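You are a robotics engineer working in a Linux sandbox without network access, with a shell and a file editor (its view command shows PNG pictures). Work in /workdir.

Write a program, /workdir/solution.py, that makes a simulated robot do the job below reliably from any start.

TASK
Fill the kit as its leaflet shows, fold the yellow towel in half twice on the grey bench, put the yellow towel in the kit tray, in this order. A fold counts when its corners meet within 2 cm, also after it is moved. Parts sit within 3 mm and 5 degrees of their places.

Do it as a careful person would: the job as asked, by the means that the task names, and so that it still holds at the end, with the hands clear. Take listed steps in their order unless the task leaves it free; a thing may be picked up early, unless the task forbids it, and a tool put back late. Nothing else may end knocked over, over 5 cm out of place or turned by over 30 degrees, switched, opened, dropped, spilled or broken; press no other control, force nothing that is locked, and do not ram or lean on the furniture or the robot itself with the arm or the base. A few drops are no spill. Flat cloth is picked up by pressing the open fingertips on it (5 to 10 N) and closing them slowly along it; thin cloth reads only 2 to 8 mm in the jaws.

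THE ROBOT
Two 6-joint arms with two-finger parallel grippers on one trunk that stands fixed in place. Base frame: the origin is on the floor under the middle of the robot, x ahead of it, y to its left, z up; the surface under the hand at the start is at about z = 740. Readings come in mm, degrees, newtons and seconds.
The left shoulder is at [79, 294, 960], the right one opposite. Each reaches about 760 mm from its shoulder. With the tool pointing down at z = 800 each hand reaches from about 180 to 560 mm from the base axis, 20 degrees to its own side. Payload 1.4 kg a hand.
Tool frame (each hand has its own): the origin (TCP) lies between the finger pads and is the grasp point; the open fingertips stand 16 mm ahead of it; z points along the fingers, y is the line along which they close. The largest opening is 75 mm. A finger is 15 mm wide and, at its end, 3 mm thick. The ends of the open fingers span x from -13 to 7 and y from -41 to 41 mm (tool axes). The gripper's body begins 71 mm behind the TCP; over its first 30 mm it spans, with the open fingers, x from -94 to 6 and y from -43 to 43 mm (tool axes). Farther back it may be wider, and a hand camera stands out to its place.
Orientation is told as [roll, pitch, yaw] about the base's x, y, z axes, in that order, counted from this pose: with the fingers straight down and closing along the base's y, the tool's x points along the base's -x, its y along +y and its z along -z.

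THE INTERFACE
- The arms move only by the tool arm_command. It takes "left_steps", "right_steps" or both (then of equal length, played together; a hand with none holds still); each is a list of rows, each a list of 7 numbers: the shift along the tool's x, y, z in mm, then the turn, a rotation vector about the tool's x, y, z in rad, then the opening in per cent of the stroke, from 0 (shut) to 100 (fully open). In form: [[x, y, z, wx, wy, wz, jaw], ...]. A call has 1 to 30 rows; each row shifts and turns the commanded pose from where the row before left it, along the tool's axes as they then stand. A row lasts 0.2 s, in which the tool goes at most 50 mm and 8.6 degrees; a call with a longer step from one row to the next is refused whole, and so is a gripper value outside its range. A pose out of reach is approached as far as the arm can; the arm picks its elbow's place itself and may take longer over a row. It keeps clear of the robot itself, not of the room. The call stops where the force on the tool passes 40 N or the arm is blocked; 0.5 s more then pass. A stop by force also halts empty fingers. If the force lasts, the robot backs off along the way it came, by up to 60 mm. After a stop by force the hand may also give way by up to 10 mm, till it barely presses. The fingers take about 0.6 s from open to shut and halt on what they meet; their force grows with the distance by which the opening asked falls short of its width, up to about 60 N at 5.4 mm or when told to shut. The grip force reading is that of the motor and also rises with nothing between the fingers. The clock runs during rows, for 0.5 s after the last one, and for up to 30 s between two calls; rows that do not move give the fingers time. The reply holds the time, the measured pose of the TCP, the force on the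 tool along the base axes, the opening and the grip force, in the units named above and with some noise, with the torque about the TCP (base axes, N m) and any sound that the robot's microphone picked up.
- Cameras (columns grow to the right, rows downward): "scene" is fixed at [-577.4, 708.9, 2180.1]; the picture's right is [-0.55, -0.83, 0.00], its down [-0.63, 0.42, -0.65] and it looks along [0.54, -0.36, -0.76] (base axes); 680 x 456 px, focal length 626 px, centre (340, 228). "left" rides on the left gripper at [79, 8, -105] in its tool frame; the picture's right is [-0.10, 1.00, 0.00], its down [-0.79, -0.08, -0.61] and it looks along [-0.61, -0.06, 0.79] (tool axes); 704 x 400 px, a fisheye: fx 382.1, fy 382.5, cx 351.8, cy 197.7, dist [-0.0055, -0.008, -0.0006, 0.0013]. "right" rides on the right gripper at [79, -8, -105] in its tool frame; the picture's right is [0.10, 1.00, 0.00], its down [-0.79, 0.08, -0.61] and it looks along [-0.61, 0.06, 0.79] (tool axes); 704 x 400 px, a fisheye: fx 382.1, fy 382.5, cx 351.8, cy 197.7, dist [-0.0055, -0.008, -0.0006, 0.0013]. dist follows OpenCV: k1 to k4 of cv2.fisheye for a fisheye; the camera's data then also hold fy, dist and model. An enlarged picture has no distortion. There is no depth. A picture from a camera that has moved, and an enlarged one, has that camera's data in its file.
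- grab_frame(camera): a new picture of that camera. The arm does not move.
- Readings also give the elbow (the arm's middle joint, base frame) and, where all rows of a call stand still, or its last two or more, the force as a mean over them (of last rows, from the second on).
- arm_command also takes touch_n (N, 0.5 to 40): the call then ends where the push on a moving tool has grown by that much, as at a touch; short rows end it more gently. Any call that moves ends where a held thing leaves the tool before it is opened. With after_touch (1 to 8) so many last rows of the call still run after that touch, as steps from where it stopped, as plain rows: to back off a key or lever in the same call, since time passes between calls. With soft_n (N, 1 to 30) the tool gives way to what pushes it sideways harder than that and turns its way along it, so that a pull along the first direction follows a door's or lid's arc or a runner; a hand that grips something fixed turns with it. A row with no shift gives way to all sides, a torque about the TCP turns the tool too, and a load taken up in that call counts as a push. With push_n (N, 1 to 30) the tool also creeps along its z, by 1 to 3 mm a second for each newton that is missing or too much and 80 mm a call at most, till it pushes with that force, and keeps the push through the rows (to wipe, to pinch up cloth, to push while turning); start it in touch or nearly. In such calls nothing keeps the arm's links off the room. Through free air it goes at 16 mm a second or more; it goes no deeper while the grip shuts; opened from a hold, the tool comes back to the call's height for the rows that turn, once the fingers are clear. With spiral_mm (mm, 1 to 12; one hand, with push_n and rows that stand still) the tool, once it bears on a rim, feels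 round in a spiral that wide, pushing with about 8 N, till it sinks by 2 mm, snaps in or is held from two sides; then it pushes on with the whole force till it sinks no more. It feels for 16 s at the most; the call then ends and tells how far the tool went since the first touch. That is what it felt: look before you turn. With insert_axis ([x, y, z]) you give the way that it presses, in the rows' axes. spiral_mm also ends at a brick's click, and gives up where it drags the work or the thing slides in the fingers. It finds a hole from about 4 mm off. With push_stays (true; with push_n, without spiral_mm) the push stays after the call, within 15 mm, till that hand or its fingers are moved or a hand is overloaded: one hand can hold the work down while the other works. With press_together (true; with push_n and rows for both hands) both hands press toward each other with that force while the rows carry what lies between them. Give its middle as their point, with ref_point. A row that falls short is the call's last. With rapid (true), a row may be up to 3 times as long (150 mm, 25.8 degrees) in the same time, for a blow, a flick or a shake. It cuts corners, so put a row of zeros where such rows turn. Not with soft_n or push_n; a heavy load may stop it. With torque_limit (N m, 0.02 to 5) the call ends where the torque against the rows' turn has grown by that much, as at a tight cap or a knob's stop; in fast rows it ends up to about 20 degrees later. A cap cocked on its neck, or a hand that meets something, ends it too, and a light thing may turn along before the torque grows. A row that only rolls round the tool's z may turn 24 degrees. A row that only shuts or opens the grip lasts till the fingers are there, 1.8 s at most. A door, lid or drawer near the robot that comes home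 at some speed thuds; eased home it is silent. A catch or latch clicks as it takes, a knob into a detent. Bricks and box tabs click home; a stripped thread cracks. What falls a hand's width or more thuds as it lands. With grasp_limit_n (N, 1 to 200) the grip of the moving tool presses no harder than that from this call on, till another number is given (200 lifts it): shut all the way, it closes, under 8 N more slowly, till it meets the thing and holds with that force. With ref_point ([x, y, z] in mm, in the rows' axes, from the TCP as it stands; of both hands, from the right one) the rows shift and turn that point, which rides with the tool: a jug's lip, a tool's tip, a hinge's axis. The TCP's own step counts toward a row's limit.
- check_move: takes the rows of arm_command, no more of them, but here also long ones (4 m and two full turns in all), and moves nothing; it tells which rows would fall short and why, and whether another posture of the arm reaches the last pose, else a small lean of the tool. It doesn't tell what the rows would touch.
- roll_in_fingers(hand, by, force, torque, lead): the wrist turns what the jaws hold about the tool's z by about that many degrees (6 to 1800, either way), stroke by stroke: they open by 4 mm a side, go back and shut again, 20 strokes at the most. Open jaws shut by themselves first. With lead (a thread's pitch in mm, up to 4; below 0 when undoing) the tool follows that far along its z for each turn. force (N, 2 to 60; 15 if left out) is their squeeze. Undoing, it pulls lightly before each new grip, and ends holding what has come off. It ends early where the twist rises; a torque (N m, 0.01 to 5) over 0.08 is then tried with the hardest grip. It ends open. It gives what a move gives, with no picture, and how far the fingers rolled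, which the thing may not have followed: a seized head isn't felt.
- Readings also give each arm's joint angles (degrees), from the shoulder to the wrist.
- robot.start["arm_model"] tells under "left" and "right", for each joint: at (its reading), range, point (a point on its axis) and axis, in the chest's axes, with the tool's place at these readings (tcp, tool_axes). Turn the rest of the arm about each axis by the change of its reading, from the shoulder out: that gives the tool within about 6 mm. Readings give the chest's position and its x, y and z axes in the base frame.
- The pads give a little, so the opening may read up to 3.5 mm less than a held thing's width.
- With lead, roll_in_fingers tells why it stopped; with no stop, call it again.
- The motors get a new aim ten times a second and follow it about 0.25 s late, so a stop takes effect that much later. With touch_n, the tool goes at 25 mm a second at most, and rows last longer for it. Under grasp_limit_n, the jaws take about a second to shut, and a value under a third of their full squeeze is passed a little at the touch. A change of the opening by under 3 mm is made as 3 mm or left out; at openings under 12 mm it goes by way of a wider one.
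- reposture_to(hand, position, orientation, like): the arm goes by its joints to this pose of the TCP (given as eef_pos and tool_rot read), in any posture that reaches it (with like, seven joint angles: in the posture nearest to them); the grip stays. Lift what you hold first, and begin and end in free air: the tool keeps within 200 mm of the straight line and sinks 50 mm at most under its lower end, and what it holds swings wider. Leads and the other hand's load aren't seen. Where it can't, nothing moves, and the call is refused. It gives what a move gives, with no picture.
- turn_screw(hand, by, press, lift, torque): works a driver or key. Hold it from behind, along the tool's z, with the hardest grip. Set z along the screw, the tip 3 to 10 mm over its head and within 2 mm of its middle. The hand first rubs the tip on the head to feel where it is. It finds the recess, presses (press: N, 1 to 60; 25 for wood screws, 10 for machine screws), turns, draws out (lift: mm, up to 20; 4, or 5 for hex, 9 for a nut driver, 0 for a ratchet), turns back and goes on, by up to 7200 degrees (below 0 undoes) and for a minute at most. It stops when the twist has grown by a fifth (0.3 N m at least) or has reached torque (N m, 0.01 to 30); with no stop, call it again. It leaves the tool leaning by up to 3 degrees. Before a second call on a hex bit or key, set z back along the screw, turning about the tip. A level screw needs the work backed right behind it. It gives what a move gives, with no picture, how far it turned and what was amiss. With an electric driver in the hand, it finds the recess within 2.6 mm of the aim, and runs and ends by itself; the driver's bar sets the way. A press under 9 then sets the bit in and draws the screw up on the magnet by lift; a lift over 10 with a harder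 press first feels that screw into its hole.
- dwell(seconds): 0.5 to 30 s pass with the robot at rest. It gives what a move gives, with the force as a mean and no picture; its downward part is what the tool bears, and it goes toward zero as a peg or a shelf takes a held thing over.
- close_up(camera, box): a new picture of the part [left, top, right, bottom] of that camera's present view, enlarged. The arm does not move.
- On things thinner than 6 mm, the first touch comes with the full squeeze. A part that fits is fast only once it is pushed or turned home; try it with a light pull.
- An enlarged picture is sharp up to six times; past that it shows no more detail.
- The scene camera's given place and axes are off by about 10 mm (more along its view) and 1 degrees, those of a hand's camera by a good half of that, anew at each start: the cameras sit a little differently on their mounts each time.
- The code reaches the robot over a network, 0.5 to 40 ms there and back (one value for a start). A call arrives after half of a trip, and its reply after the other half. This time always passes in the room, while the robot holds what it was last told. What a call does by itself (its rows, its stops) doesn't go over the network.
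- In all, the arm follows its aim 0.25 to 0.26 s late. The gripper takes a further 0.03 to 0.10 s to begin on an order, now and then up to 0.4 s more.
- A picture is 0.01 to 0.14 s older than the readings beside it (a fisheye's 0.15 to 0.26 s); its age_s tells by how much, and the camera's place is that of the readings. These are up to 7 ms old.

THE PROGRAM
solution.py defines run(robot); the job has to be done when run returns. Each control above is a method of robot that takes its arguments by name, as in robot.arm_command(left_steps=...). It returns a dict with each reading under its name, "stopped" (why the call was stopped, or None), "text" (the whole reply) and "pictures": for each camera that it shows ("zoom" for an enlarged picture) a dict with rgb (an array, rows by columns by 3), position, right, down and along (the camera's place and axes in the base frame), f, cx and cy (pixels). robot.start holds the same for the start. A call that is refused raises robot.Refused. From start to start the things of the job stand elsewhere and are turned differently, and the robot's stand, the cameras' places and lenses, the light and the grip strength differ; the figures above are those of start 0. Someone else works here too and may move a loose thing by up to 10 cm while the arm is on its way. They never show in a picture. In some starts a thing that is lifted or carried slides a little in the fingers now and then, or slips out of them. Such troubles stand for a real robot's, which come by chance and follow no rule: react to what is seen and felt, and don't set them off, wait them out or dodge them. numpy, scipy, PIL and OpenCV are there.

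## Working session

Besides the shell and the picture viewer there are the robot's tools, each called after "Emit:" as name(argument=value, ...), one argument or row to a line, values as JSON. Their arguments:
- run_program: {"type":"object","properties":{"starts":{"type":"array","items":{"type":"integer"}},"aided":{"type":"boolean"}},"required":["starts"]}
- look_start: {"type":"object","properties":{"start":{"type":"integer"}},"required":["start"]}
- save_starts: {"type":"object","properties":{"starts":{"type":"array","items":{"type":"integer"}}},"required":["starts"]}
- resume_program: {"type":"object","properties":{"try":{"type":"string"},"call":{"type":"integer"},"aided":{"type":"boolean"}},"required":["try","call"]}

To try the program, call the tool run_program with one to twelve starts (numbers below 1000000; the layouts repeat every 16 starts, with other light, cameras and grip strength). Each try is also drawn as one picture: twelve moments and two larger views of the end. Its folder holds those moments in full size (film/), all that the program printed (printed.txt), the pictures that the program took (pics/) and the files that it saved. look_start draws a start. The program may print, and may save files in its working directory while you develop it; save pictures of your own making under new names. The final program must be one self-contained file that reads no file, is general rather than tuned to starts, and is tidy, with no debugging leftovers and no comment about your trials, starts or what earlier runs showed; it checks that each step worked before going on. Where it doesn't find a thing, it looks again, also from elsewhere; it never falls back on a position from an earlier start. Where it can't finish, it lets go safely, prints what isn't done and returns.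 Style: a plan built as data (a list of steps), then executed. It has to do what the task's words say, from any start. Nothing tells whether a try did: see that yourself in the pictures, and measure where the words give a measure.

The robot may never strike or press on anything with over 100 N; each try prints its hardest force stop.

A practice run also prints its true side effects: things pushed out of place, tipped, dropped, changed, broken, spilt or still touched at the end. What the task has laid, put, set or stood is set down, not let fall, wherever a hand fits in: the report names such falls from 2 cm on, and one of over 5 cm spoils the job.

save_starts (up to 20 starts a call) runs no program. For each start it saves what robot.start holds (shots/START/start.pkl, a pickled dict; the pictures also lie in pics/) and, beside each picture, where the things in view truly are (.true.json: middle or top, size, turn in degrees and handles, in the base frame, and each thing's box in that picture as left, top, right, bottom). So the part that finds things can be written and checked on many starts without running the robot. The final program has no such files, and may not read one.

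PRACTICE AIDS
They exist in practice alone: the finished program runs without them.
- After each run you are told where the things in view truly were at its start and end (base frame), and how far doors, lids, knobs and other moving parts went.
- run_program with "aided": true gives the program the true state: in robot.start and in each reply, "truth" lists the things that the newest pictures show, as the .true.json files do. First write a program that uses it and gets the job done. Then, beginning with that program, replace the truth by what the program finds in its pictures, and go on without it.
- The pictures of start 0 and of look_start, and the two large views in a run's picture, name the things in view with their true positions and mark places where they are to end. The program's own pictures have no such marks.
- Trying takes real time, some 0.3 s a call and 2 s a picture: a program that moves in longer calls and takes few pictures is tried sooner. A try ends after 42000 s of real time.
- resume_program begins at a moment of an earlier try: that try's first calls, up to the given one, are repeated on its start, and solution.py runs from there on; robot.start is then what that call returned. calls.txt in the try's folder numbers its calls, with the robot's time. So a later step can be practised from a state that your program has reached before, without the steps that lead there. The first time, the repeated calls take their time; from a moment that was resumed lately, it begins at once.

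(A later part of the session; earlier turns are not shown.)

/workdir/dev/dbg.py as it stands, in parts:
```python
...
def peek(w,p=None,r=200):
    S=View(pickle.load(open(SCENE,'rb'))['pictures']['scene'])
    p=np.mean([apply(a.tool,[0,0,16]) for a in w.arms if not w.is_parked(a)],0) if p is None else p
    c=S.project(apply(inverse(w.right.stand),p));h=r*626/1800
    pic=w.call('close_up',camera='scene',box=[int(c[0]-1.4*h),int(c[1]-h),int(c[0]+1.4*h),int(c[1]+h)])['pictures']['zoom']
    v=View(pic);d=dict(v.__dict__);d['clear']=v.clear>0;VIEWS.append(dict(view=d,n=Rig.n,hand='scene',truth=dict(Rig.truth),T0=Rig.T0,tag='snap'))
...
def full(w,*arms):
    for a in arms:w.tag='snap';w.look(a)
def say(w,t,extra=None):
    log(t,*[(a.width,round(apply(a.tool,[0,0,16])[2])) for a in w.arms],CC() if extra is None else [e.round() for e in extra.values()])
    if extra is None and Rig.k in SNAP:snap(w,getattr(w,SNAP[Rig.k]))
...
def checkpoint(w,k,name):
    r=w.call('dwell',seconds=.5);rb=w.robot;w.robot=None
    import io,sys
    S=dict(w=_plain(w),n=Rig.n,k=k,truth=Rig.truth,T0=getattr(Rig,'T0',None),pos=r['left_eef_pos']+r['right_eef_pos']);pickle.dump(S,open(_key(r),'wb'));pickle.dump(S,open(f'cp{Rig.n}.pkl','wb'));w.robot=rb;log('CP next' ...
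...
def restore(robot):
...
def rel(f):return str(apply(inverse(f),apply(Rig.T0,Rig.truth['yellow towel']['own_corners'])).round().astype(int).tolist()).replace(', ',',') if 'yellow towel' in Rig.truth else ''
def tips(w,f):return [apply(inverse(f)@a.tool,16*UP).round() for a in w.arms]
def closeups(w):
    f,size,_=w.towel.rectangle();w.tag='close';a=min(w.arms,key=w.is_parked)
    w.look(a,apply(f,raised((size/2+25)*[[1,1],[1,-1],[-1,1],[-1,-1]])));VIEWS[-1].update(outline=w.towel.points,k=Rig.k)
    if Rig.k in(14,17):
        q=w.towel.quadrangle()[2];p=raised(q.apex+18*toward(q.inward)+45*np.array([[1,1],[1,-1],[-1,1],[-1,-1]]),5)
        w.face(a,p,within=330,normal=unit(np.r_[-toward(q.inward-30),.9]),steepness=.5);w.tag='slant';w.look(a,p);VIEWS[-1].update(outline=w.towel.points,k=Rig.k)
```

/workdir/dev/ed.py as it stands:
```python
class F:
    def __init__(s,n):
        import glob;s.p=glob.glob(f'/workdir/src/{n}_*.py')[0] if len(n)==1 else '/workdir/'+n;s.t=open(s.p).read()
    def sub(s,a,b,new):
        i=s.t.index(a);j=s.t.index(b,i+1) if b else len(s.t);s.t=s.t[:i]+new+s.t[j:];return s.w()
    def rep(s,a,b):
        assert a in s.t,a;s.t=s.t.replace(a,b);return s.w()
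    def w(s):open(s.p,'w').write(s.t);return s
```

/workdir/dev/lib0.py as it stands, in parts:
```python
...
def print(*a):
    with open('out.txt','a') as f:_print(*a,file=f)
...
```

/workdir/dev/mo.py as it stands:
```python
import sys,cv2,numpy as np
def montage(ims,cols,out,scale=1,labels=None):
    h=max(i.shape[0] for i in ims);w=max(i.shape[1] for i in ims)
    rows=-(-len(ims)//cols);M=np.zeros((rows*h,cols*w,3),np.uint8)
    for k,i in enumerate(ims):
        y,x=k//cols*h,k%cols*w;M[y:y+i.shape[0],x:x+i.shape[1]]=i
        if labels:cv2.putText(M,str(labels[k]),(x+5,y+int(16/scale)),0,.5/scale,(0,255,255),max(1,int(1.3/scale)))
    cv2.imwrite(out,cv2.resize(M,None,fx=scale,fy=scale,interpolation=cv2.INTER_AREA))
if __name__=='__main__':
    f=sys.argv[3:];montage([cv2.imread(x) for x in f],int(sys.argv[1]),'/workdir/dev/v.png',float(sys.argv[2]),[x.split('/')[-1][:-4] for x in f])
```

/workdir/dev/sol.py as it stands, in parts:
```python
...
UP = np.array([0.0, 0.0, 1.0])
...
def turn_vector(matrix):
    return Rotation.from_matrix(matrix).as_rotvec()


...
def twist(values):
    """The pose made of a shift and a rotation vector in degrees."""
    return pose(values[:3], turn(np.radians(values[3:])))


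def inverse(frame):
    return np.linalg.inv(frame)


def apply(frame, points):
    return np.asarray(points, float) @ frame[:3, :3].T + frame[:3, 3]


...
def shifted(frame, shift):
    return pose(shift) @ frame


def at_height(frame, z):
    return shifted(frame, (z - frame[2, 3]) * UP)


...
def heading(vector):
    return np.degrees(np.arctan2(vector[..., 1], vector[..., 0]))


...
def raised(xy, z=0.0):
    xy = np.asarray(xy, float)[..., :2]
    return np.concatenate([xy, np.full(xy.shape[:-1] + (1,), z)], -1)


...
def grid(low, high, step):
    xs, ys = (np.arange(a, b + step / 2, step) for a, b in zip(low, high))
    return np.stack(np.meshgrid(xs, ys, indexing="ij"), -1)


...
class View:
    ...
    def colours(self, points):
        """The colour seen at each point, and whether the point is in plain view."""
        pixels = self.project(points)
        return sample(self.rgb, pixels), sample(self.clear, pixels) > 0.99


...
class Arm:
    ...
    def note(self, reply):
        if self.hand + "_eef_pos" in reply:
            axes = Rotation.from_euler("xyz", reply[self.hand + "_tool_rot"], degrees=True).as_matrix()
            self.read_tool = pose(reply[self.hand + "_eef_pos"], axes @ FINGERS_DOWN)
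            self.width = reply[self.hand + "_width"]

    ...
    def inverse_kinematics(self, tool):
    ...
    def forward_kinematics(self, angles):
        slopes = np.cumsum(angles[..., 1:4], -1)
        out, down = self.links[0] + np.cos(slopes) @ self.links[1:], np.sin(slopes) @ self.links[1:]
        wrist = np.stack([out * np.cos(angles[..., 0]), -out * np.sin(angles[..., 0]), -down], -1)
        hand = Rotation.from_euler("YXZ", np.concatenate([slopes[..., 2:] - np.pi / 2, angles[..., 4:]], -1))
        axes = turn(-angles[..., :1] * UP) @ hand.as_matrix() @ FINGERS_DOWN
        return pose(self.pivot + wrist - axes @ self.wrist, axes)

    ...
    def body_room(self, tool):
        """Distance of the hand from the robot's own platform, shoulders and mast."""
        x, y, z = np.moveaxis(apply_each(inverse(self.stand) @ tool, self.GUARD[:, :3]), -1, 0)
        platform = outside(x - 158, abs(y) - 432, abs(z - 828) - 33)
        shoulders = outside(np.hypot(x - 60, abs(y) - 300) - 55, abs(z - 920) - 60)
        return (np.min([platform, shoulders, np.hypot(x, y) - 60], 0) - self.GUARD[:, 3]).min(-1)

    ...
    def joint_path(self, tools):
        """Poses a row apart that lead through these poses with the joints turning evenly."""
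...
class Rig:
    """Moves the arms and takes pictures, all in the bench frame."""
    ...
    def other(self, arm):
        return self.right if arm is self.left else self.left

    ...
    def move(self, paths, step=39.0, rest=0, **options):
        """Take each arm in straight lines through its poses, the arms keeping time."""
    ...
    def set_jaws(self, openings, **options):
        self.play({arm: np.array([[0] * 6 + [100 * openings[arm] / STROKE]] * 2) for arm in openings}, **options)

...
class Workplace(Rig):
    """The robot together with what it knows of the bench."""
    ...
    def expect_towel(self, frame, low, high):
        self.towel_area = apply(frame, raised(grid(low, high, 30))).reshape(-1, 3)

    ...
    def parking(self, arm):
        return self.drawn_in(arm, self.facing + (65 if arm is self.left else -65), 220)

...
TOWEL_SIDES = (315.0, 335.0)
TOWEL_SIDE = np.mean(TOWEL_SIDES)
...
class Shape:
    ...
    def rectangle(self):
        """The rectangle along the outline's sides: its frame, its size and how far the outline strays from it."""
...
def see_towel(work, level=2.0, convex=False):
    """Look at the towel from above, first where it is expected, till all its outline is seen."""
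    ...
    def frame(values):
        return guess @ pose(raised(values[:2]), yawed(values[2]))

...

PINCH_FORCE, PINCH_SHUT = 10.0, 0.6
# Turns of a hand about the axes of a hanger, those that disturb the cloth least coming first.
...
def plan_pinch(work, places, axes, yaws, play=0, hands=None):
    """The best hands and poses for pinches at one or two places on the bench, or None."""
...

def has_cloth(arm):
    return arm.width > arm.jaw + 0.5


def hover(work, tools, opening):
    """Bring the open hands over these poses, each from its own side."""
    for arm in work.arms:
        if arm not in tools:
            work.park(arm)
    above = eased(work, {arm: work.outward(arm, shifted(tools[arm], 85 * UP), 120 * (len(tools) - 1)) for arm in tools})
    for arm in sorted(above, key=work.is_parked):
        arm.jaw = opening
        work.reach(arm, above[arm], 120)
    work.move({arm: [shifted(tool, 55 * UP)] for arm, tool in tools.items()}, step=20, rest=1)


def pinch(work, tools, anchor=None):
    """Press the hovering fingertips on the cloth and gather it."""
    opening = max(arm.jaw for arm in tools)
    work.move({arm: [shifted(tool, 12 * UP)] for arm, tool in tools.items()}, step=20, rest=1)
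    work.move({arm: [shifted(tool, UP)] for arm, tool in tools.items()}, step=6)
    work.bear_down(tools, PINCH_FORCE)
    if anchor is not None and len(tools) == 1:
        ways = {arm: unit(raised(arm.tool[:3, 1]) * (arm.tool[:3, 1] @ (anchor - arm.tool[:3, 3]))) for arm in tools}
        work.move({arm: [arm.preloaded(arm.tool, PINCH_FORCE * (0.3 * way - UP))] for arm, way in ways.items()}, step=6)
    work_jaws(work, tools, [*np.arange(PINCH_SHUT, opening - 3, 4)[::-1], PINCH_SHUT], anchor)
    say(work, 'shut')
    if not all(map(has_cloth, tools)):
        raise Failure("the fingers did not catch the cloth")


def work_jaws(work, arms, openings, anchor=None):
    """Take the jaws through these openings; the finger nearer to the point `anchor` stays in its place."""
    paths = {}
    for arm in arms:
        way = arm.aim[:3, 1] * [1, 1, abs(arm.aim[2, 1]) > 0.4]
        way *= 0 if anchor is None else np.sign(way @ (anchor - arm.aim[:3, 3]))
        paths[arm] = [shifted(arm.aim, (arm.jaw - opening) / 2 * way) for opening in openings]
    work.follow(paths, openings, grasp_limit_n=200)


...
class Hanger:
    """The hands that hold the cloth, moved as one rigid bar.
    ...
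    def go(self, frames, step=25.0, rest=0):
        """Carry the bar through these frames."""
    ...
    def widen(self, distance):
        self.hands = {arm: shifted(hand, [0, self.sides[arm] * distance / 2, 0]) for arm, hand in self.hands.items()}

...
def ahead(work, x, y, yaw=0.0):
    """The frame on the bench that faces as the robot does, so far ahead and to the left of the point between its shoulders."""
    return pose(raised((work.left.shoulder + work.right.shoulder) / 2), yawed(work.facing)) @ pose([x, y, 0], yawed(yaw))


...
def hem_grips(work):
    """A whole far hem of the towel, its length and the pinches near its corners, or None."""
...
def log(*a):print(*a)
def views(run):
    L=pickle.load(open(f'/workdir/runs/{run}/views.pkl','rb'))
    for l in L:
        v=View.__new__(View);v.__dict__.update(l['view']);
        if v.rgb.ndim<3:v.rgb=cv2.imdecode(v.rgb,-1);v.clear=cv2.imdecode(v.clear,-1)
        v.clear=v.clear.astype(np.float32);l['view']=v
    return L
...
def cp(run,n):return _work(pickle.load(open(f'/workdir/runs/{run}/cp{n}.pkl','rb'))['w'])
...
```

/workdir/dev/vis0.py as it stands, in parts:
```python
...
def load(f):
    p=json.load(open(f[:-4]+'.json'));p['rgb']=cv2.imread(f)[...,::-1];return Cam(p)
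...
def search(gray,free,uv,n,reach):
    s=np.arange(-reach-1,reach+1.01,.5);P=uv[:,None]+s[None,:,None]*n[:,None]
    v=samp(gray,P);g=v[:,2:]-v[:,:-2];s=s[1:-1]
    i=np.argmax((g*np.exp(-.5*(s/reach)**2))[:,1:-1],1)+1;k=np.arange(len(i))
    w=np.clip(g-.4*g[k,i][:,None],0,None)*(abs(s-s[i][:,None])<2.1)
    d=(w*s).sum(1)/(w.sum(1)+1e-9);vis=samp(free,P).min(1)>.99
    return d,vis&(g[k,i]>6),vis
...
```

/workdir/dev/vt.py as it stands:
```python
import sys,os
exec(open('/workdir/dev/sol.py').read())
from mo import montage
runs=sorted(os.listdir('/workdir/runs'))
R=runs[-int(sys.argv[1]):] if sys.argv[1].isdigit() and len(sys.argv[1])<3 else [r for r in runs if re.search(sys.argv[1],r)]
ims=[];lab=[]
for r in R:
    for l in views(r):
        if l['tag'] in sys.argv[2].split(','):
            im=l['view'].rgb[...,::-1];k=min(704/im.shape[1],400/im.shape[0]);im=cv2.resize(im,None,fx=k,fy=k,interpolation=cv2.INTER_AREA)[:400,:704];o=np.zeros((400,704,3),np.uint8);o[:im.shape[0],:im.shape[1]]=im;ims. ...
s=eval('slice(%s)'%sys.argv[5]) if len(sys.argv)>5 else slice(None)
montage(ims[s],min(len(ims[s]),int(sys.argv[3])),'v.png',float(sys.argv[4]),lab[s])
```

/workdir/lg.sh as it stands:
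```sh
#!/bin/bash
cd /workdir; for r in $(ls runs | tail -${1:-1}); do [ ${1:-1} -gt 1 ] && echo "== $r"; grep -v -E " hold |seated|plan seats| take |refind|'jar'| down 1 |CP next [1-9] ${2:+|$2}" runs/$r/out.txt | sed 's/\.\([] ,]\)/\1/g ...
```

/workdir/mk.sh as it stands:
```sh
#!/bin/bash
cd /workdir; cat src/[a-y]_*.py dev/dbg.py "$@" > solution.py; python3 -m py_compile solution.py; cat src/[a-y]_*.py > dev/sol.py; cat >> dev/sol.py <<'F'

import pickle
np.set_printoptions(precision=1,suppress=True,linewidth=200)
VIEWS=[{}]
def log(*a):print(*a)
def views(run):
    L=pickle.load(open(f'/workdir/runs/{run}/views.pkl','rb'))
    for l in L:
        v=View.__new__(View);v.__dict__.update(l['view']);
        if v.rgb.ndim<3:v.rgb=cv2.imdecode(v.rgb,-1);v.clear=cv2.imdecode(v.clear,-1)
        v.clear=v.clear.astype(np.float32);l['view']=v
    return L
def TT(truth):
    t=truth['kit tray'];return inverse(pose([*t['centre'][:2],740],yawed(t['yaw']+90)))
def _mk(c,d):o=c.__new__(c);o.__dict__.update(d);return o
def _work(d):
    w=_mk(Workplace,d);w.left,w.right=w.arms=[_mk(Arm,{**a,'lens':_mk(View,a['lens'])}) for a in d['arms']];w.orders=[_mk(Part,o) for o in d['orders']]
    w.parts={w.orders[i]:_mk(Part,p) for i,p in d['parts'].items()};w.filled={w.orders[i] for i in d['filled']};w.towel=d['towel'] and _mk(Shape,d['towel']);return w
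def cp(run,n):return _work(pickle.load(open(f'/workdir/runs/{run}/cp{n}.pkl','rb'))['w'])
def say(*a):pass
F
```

Emit:
run_program(
  starts=[7],
  aided=true,
)

```text
start 7: the program ran to its end; ended at 11 s after 262 calls; force stops 0; side effects: none; picture: runs/121_start7/film.png
truly, at the start (base frame, mm): red plum stamp middle [451.0, -370.0, 760.0], turned 154.0 degrees; blue wave stamp middle [568.0, -199.0, 760.0], turned -55.0 degrees; green pine stamp middle [654.0, -255.0, 760.0], turned 27.0 degrees; purple iris stamp middle [410.0, -156.0, 760.0], turned -72.0 degrees; red ink jar middle [733.0, -232.0, 760.0], turned -146.0 degrees; blue ink jar middle [547.0, -281.0, 760.0], turned 126.0 degrees; green ink jar middle [435.0, -262.0, 760.0], turned 105.0 degrees; yellow towel middle [435.0, 380.0, 759.0], its own corners [[459.0, 392.0, 741.0], [424.0, 289.0, 741.0], [448.0, 324.0, 782.0], [360.0, 477.0, 741.0]], 24% lying open; grey bench top [635.0, 180.0, 740.0], turned 90.0 degrees; kit tray top [549.0, -5.0, 745.0], turned 90.0 degrees; kit tray middle [495.0, -5.0, 753.0], turned -90.0 degrees
truly, at the end (base frame, mm): red plum stamp middle [451.0, -370.0, 760.0], turned 154.0 degrees; blue wave stamp middle [568.0, -199.0, 760.0], turned -55.0 degrees; green pine stamp middle [654.0, -255.0, 760.0], turned 27.0 degrees; purple iris stamp middle [410.0, -156.0, 760.0], turned -72.0 degrees; red ink jar middle [733.0, -232.0, 760.0], turned -146.0 degrees; blue ink jar middle [547.0, -281.0, 760.0], turned 126.0 degrees; green ink jar middle [435.0, -262.0, 760.0], turned 105.0 degrees; yellow towel middle [435.0, 380.0, 759.0], its own corners [[459.0, 392.0, 741.0], [424.0, 289.0, 741.0], [448.0, 324.0, 782.0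], [360.0, 477.0, 741.0]], 24% lying open; grey bench top [635.0, 180.0, 740.0], turned 90.0 degrees; kit tray top [549.0, -5.0, 745.0], turned 90.0 degrees
```

```bash
cd /workdir; ./lg.sh 1 "" 300; cd dev; cat > k4.py <<'E'
from sol import *
w=cp('119_start12',251);D=pickle.load(open('chk2.pkl','rb'));R=[]
for h,P,t in D:
    a=getattr(w,h);m=re.search(r"row (\d+):[^\n;]*robot's body",t)
    if not m:continue
    k=int(m[1])-1
    if k<6:continue
    T=a.stand@P[k];R.append((float(a.body_room(T)),h,k,P[k][:3,3].round(),np.degrees(a.inverse_kinematics(P[k])).round(),apply(P[k],[91,0,-127]).round()))
R.sort(key=lambda r:-r[0]);print(len(R),np.quantile([r[0] for r in R],[0,.25,.5,.75,.9,1]))
for r in R[:16]:print(round(r[0]),*r[1:])
E
python3 k4.py
```

```text
2: left hand would fall short: row 24, 25, 26, 27, 28 row 24: the arm would meet the robot's body; short by 3.0 mm and 0.0 degrees; no clear posture reaches the last pose from here
2: real time 31
139 [-3.4  5.4  8.7 10.7 11.9 15.7]
16 left 26 [210. 191. 849.] [  40. -114.  140.   48.   -9.  -62.] [218. 314. 945.]
15 left 27 [210. 319. 850.] [ -32. -104.  137.   61.   -8.   64.] [216. 249. 989.]
15 left 26 [202. -89. 851.] [ 70. -62.  86.  47.   3.  14.] [131.  18. 940.]
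14 left 26 [213. 426. 811.] [-57. -63. 110.  71.  -7.  68.] [289. 417. 947.]
14 left 22 [194. 182. 755.] [ 30. -60. 119.  49. -22. -43.] [218. 290. 865.]
14 right 22 [ 204. -437.  850.] [ 38. -96. 127.  55. -17. -47.] [ 211. -314.  946.]
13 right 22 [241. 189. 757.] [-72. -26.  44.  58.   0.  26.] [244.  70. 859.]
13 right 26 [ 207. -311.  849.] [  -0. -118.  141.   64.  -19.  -95.] [ 209. -184.  940.]
13 right 22 [ 203. -183.  850.] [-12. -93. 130.  61.  15. -80.] [ 200. -128.  996.]
12 right 25 [ 204. -201.  850.] [-49. -88. 123.  62.  -7.  32.] [ 188. -268.  990.]
12 right 22 [ 237. -311.  780.] [ 11. -97. 149.  28.  -7. -81.] [ 225. -202.  890.]
12 left 22 [252. 184. 810.] [ 51. -84. 132.  37.  15. -50.] [234. 262. 944.]
12 right 22 [ 237. -254.  755.] [-12. -84. 146.  24.  17.  87.] [ 252. -379.  848.]
12 left 22 [216.  93. 755.] [ 33. -69. 137.   9. -44. -63.] [257. 242. 778.]
12 right 22 [252. -62. 780.] [-35. -73. 135.   8.  44.  89.] [ 331. -195.  806.]
12 left 22 [241. 359. 780.] [-28. -98. 153.  15.   2.  58.] [201. 246. 880.]
```

```bash
cd /workdir; cat > dev/m7.py <<'E'
@guarded
def run(robot):
    w=Workplace(robot)
    for a in w.arms:w.move({a:a.joint_path([a.tool,w.parking(a)])})
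    for a,q in((w.left,[27,-67,142,-27,14,16]),(w.right,[-43,-64,127,-11,-25,-29])):
      G=a.forward_kinematics(np.radians(q))
      for jaw in(5,70):
        for dz in(0,20,50,90):
            T=[shifted(G,[d,0,dz]) for d in np.arange(60,-50,-5)]
            Q=np.linspace(a.inverse_kinematics(a.command),a.inverse_kinematics(shifted(T[0],[30,0,90])),7)[1:]
            P=np.array([a.command,*a.forward_kinematics(Q),*T]);st=inverse(P[:-1])@P[1:]
            r=robot.check_move(**{a.hand+'_steps':np.c_[st[:,:3,3],turn_vector(st[:,:3,:3]),np.full(len(st),jaw)].tolist()})['text']
            m=re.search(r"row (\d+):([^\n;]*)",r);log(a.hand,jaw,dz,m and (60-5*(int(m[1])-7),m[2][-14:],round(float(a.body_room(a.stand@P[int(m[1])])))))
E
./mk.sh dev/m7.py
```

```text
(no output)
```

Emit:
run_program(
  starts=[12],
  aided=true,
)

```text
start 12: the program ran to its end; ended at 7 s after 18 calls; force stops 0; side effects: none; picture: runs/122_start12/film.png
truly, at the start (base frame, mm): red plum stamp middle [544.0, -384.0, 760.0], turned -145.0 degrees; blue wave stamp middle [236.0, -366.0, 760.0], turned -152.0 degrees; green pine stamp middle [437.0, -390.0, 760.0], turned 10.0 degrees; purple iris stamp middle [486.0, -334.0, 760.0], turned -20.0 degrees; red ink jar middle [313.0, -261.0, 760.0], turned 162.0 degrees; blue ink jar middle [334.0, -370.0, 760.0], turned -70.0 degrees; green ink jar middle [480.0, -277.0, 760.0], turned 2.0 degrees; yellow towel middle [368.0, 324.0, 759.0], its own corners [[394.0, 341.0, 741.0], [380.0, 239.0, 746.0], [397.0, 271.0, 793.0], [275.0, 432.0, 741.0]], 26% lying open; grey bench top [535.0, 80.0, 740.0], turned 90.0 degrees; kit tray top [449.0, -105.0, 745.0], turned 90.0 degrees; kit tray middle [395.0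, -105.0, 753.0], turned -90.0 degrees
truly, at the end (base frame, mm): red plum stamp middle [544.0, -384.0, 760.0], turned -145.0 degrees; blue wave stamp middle [236.0, -366.0, 760.0], turned -152.0 degrees; green pine stamp middle [437.0, -390.0, 760.0], turned 10.0 degrees; purple iris stamp middle [486.0, -334.0, 760.0], turned -20.0 degrees; red ink jar middle [313.0, -261.0, 760.0], turned 162.0 degrees; blue ink jar middle [334.0, -370.0, 760.0], turned -70.0 degrees; green ink jar middle [480.0, -277.0, 760.0], turned 2.0 degrees; yellow towel middle [368.0, 324.0, 759.0], its own corners [[394.0, 341.0, 741.0], [380.0, 239.0, 746.0], [397.0, 271.0, 793.0], [275.0, 432.0, 741.0]], 26% lying open; grey bench top [535.0, 80.0, 740.0], turned 90.0 degrees; kit tray top [449.0, -105.0, 745.0], turned 90.0 degrees
```

```bash
cd /workdir; ./lg.sh 1 "" 300
```

```text
2: left 5 0 -45, "e robot's body", 0
2: left 5 20 -40, "e robot's body", -9
2: left 5 50 -40, "e robot's body", -9
2: left 5 90 None
2: left 70 0 -45, "e robot's body", 0
2: left 70 20 -40, "e robot's body", -9
2: left 70 50 -40, "e robot's body", -9
2: left 70 90 None
2: right 5 0 -45, "e robot's body", -7
2: right 5 20 -45, "e robot's body", -8
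2: right 5 50 -45, "e robot's body", -8
2: right 5 90 None
2: right 70 0 -45, "e robot's body", -7
2: right 70 20 -45, "e robot's body", -8
2: right 70 50 -45, "e robot's body", -8
2: right 70 90 None
2: real time 5
```

```bash
cd /workdir; cp -r src src_hem; cd dev; grep -n "JAW_SPARE =" ../src/*.py; python3 - <<'E'
from ed import F
a=F('a')
a.rep('''            self.width = reply[self.hand + "_width"]''','''            self.width, self.squeeze = reply[self.hand + "_width"], reply[self.hand + "_grip_force"]''')
h=F('h')
h.rep('PINCH_FORCE, PINCH_SHUT = 10.0, 0.6','PINCH_FORCE, CLOTH_SQUEEZE = 7.0, 3.5')
h.sub('def has_cloth','def hover','''def has_cloth(arm):
    return arm.squeeze > CLOTH_SQUEEZE / 3


def clamp(work, arms):
    """Shut the jaws by degrees till they just hold the cloth; a hard squeeze would jam its layers into each other."""
    for opening in (6.0, 4.4, 3.0, 2.0, 1.0):
        loose = {arm: opening for arm in arms if arm.squeeze < CLOTH_SQUEEZE and arm.jaw > opening + 0.1}
        if loose:
            work.set_jaws(loose)
            log('  clamp', opening, [(a.width, a.squeeze) for a in loose])


''')
h.rep('''    work_jaws(work, tools, [*np.arange(PINCH_SHUT, opening - 3, 4)[::-1], PINCH_SHUT], anchor)
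''','''    work_jaws(work, tools, [*np.arange(9, opening - 3, 4)[::-1], 9], anchor)
    clamp(work, tools)
''')
h.rep('grasp_limit_n=200','grasp_limit_n=9')
d=F('dev/dbg.py')
d.rep("(a.width,round(apply(a.tool,[0,0,16])[2]))","f'{a.width}/{a.squeeze}N z{apply(a.tool,[0,0,16])[2]:.0f}'")
E
cat > m5.py <<'E'
def lay2(h,end,hang):
    w=h.work
    st=[(hang+90,hang+14,0),(hang+30,hang-6,5),(hang-15,hang-30,10),(.55*hang+15,.5*hang,20),(45,26,35),(0,9,40)]
    F=[end@twist([x,0,z,0,-t,0]) for x,z,t in st]
    h.go(F[:1],20,rest=4);say(w,'hung');peek(w)
    h.go(F[1:],15,rest=1);say(w,'laid')
    w.set_jaws({a:16 for a in h.hands})
    h.go([end@twist([-35,0,30,0,-40,0]),end@twist([-45,0,100,0,-10,0])],12)
    w.expect_towel(end,[-50,-190],[hang+30,190])
def mid1(w):
    hem,span,_=hem_grips(w)
    width,depth=TOWEL_SIDES if span<TOWEL_SIDE-5 else TOWEL_SIDES[::-1];ax=heading(hem[:3,0])
    tools=plan_pinch(w,apply(hem,[[depth/2,s*(width/2-45),0] for s in(-1,1)]),[ax]*2,[ax+np.array([-90,90])]*2)
    hover(w,tools,50);pinch(w,tools);log(span,tips(w,hem),rel(hem))
    h=Hanger(w,w.arms,ax+180);h.widen(4)
    h.go([at_height(h.frame,z) for z in(60,depth/2+5)],15)
    lay2(h,ahead(w,310,50),depth/2-25)
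def mid2(w):
    see_towel(w,3);closeups(w)
    frame,(width,depth),_=w.towel.rectangle();yaw=heading(frame[:3,0]);a=w.right
    t=plan_pinch(w,[apply(frame,[7-width/2,0,0])],[yaw+90],[yaw],0,[a])
    hover(w,t,70);pinch(w,t);log(tips(w,frame),rel(frame));full(w,a)
    w.set_jaws({a:30});w.move({a:[a.tool,shifted(a.tool,50*UP)]},step=12);full(w,a)
    t=plan_pinch(w,[frame[:3,3]],[yaw+90],[yaw],0,[a]);a.jaw=44
    w.move({a:[shifted(t[a],50*UP)]},rest=1)
    pinch(w,t);log(tips(w,frame),rel(frame));full(w,a)
    h=Hanger(w,[a],yaw+90);h.go([at_height(h.frame,z) for z in(60,depth/2)],15)
    lay2(h,ahead(w,365,-110,90),depth/2-30)
    see_towel(w,5);Rig.k=14;closeups(w)
@guarded
def run(robot):
    w,k=restore(robot);Rig.k=12
    for a in w.arms:a.squeeze=0
    if k<13:mid1(w);checkpoint(w,13,'mid1')
    mid2(w)
E
cd ..; ./mk.sh dev/m5.py
```

```text
../src/f_kit.py:6:JAW_SPARE = 18.0
```

Emit:
resume_program(
  try="092_start0",
  call=346,
  aided=true,
)

```text
start 0: the program ran to its end; ended at 905 s after 56 calls; force stops 0; side effects: none; picture: runs/123_start0/film.png
truly, at the start (base frame, mm): red plum stamp middle [372.0, -189.0, 760.0], turned 6.0 degrees; blue wave stamp middle [398.0, -303.0, 760.0], turned 167.0 degrees; green pine stamp middle [606.0, -168.0, 760.0], turned 37.0 degrees; purple iris stamp middle [316.0, -292.0, 760.0], turned 147.0 degrees; red ink jar middle [464.0, -340.0, 760.0], turned 137.0 degrees; blue ink jar middle [444.0, -231.0, 760.0], turned 59.0 degrees; green ink jar middle [509.0, -223.0, 760.0], turned 87.0 degrees; yellow towel middle [476.0, 320.0, 761.0], its own corners [[503.0, 335.0, 741.0], [512.0, 238.0, 748.0], [498.0, 262.0, 789.0], [377.0, 364.0, 741.0]], 28% lying open; grey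 bench top [585.0, 180.0, 740.0], turned 90.0 degrees; kit tray top [499.0, -5.0, 745.0], turned 90.0 degrees; kit tray middle [445.0, -5.0, 753.0], turned -90.0 degrees
truly, at the end (base frame, mm): red plum stamp middle [316.0, -224.0, 765.0], turned -91.0 degrees; blue wave stamp middle [315.0, -276.0, 765.0], turned -91.0 degrees; green pine stamp middle [314.0, -328.0, 765.0], turned -91.0 degrees; purple iris stamp middle [312.0, -380.0, 765.0], turned -91.0 degrees; red ink jar middle [367.0, -239.0, 765.0], turned -121.0 degrees; blue ink jar middle [366.0, -303.0, 765.0], turned 56.0 degrees; green ink jar middle [363.0, -367.0, 765.0], turned 115.0 degrees; yellow towel middle [420.0, -55.0, 744.0], its own corners [[496.0, 25.0, 753.0], [490.0, 31.0, 743.0], [488.0, 30.0, 741.0], [491.0, 19.0, 741.0]], 26% lying open; grey bench top [585.0, 180.0, 740.0], turned 90.0 degrees; kit tray top [504.0, -306.0, 745.0], turned 89.0 degrees; kit leaflet middle [786.0, 47.0, 873.0], turned -83.0 degrees; kit tray middle [450.0, -305.0, 753.0], turned -91.0 degrees
```

```bash
cd /workdir; ./lg.sh 1 "" 200; cd dev; python3 vt.py 1 snap,close,slant 4 0.55
```

```text
355:  clamp 6.0 [5.3, 0.1, 5.0, 0.0]
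356:  clamp 4.4 [4.4, 0.1, 4.6, 0.1]
357:  clamp 3.0 [3.7, 0.2, 3.6, 0.1]
358:  clamp 2.0 [2.5, 3.7, 2.5, 3.9]
358: shut 2.5/3.7N z1 2.5/3.9N z1 [[107,235,5],[-162,232,10],[-161,-101,1],[109,-96,6]]
358: 325.99 [[160, -122, 1], [158, 121, 1]] [[25,-164,5],[294,-160,10],[292,173,1],[22,167,6]]
360: hung 2.5/3.8N z147 2.5/4.5N z145 [[173,216,10],[135,214,9],[131,-111,4],[146,-108,7]]
362: laid 2.5/3.7N z8 2.5/4.1N z10 [[64,213,8],[63,214,1],[59,-121,1],[61,-116,7]]
365: CP next 13 mid1 t 804.3 111
368: shape 0.5 [-13 47] 0 [158 336] 4 [3, 4, 3, 4] [[64,213,7],[63,214,1],[59,-121,1],[61,-116,8]]
377:  clamp 6.0 [6.5, 3.7]
377: shut 16.6/0.0N z202 6.5/3.7N z2 [[39,205,7],[38,206,1],[28,-113,1],[29,-109,8]]
377: [[-252, 526, 202], [-77, 2, 2]] [[51,158,7],[50,159,1],[43,-160,1],[44,-156,8]]
387:  clamp 6.0 [6.0, 1.3]
388:  clamp 4.4 [5.2, 7.0]
388: shut 16.6/0.1N z202 5.2/7.0N z2 [[40,190,7],[39,191,1],[33,-94,1],[33,-92,7]]
388: [[-253, 526, 202], [-3, 2, 2]] [[52,143,7],[51,144,1],[48,-141,1],[48,-139,7]]
391: hung 16.6/0.0N z202 5.2/7.7N z152 [37,108,5] [[0,2,1],[-4,-13,6],[15,21,11]] SPREAD 39
393: laid 16.6/0.1N z202 5.2/6.4N z10 [43,35,1] [[3,-11,0],[2,1,2],[8,-5,12]] SPREAD 15
399: shape 0.25 [-28 -52] 1 [156 172] 3 [3, 4, 4, 4] [43,35,1] [[3,-11,0],[2,1,2],[8,-5,12]] SPREAD 15
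402: real time 294
```

View /workdir/dev/v.png

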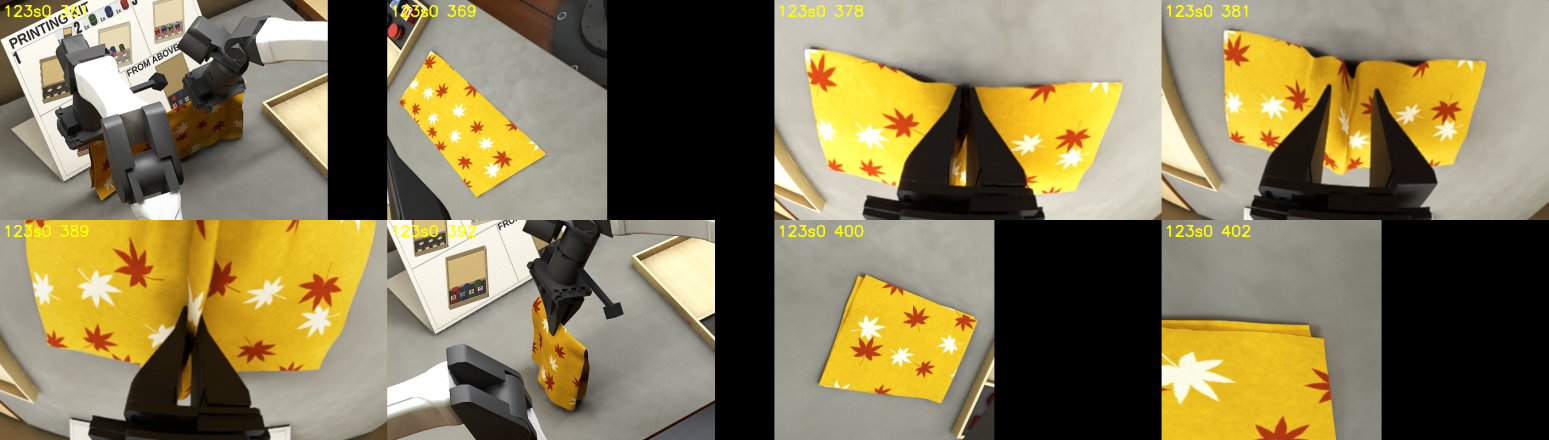

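```bash
cd /workdir; grep -n -A12 "^def balanced" src/*.py | cut -d- -f3- | cut -c1-150; grep -n -A4 "^def chroma" src/*.py | cut -d- -f3-; cd dev; cat > s1.py <<'E'
from sol import *
for r,n in(('119_start14',402),('119_start14',699),('119_start1',235),('119_start13',387),('119_start0',260),('119_start3',553),('118_start7',383)):
    l=[l for l in views(r) if l['n']==n][0];v=l['view'];P=l['shape'];c=P.mean(0)
    cells=raised(grid(c-200,c+200,2),2);col,seen=v.colours(cells);col=col.astype(float)
    hull=cv2.convexHull(np.float32(P));d=np.array([cv2.pointPolygonTest(hull,tuple(map(float,p[:2])),True) for p in cells.reshape(-1,3)]).reshape(seen.shape)
    I=col[seen&(d>5)];B=col[seen&(d<-10)&(d>-30)];Wh=I[I[:,2]>np.quantile(I[:,2],.975)]
    print(r,n,'yellow',np.median(I,0),'white',np.median(Wh,0),'bench',np.median(B,0),np.quantile(B,.98,0))
E
python3 s1.py
```

```text
src/d_parts.py:53:def balanced(work, view):
    """The picture in units of the bench's own grey."""
    points = grid(*BENCH, 8)
    colours, seen = view.colours(raised(points))
    seen &= (abs(points[..., 1] - work.tray[1, 3]) > TRAY_HALF[1] + 20) & (points[..., 0] < 220)
    seen &= colours[..., 2] > 0.4 * colours[..., 0]
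    colours = colours[seen] if seen.sum() > 50 else view.rgb.reshape(-1, 3)
    blueness = (colours[:, 2] + 1.0) / (colours[:, 0] + 1.0)
    greyest = colours[(blueness >= np.percentile(blueness, 40)) & (blueness <= np.percentile(blueness, 80))]
    return (cv2.GaussianBlur(view.rgb, (0, 0), 0.6) / np.median(greyest, 0)).astype(np.float32)


def top_outline(kind, count=40):
src/d_parts.py:48:def chroma(colours):
    """Where colours lie on the colour wheel: hue as the direction, saturation as the length."""
    return colours @ toward(np.array([0, 120, 240])) / (colours.max(-1, keepdims=True) + 0.08)


119_start14 402 yellow [254. 254. 115.] white [254. 255. 254.] bench [226. 204. 176.] [237. 217. 193.]
119_start14 699 yellow [254. 254. 121.] white [255. 255. 254.] bench [234. 212. 182.] [243. 222. 192.]
119_start1 235 yellow [254. 235.  99.] white [254. 254. 252.] bench [205. 193. 183.] [236. 222. 206.]
119_start13 387 yellow [232. 179.  30.] white [245. 238. 209.] bench [166. 146. 122.] [176. 156. 130.]
119_start0 260 yellow [247. 219.  62.] white [254. 254. 247.] bench [178. 177. 165.] [189. 188. 175.]
119_start3 553 yellow [249. 222.  82.] white [251. 252. 245.] bench [185. 172. 149.] [194. 182. 162.]
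118_start7 383 yellow [254. 210.  53.] white [255. 255. 223.] bench [191. 164. 131.] [199. 175. 143.]
```

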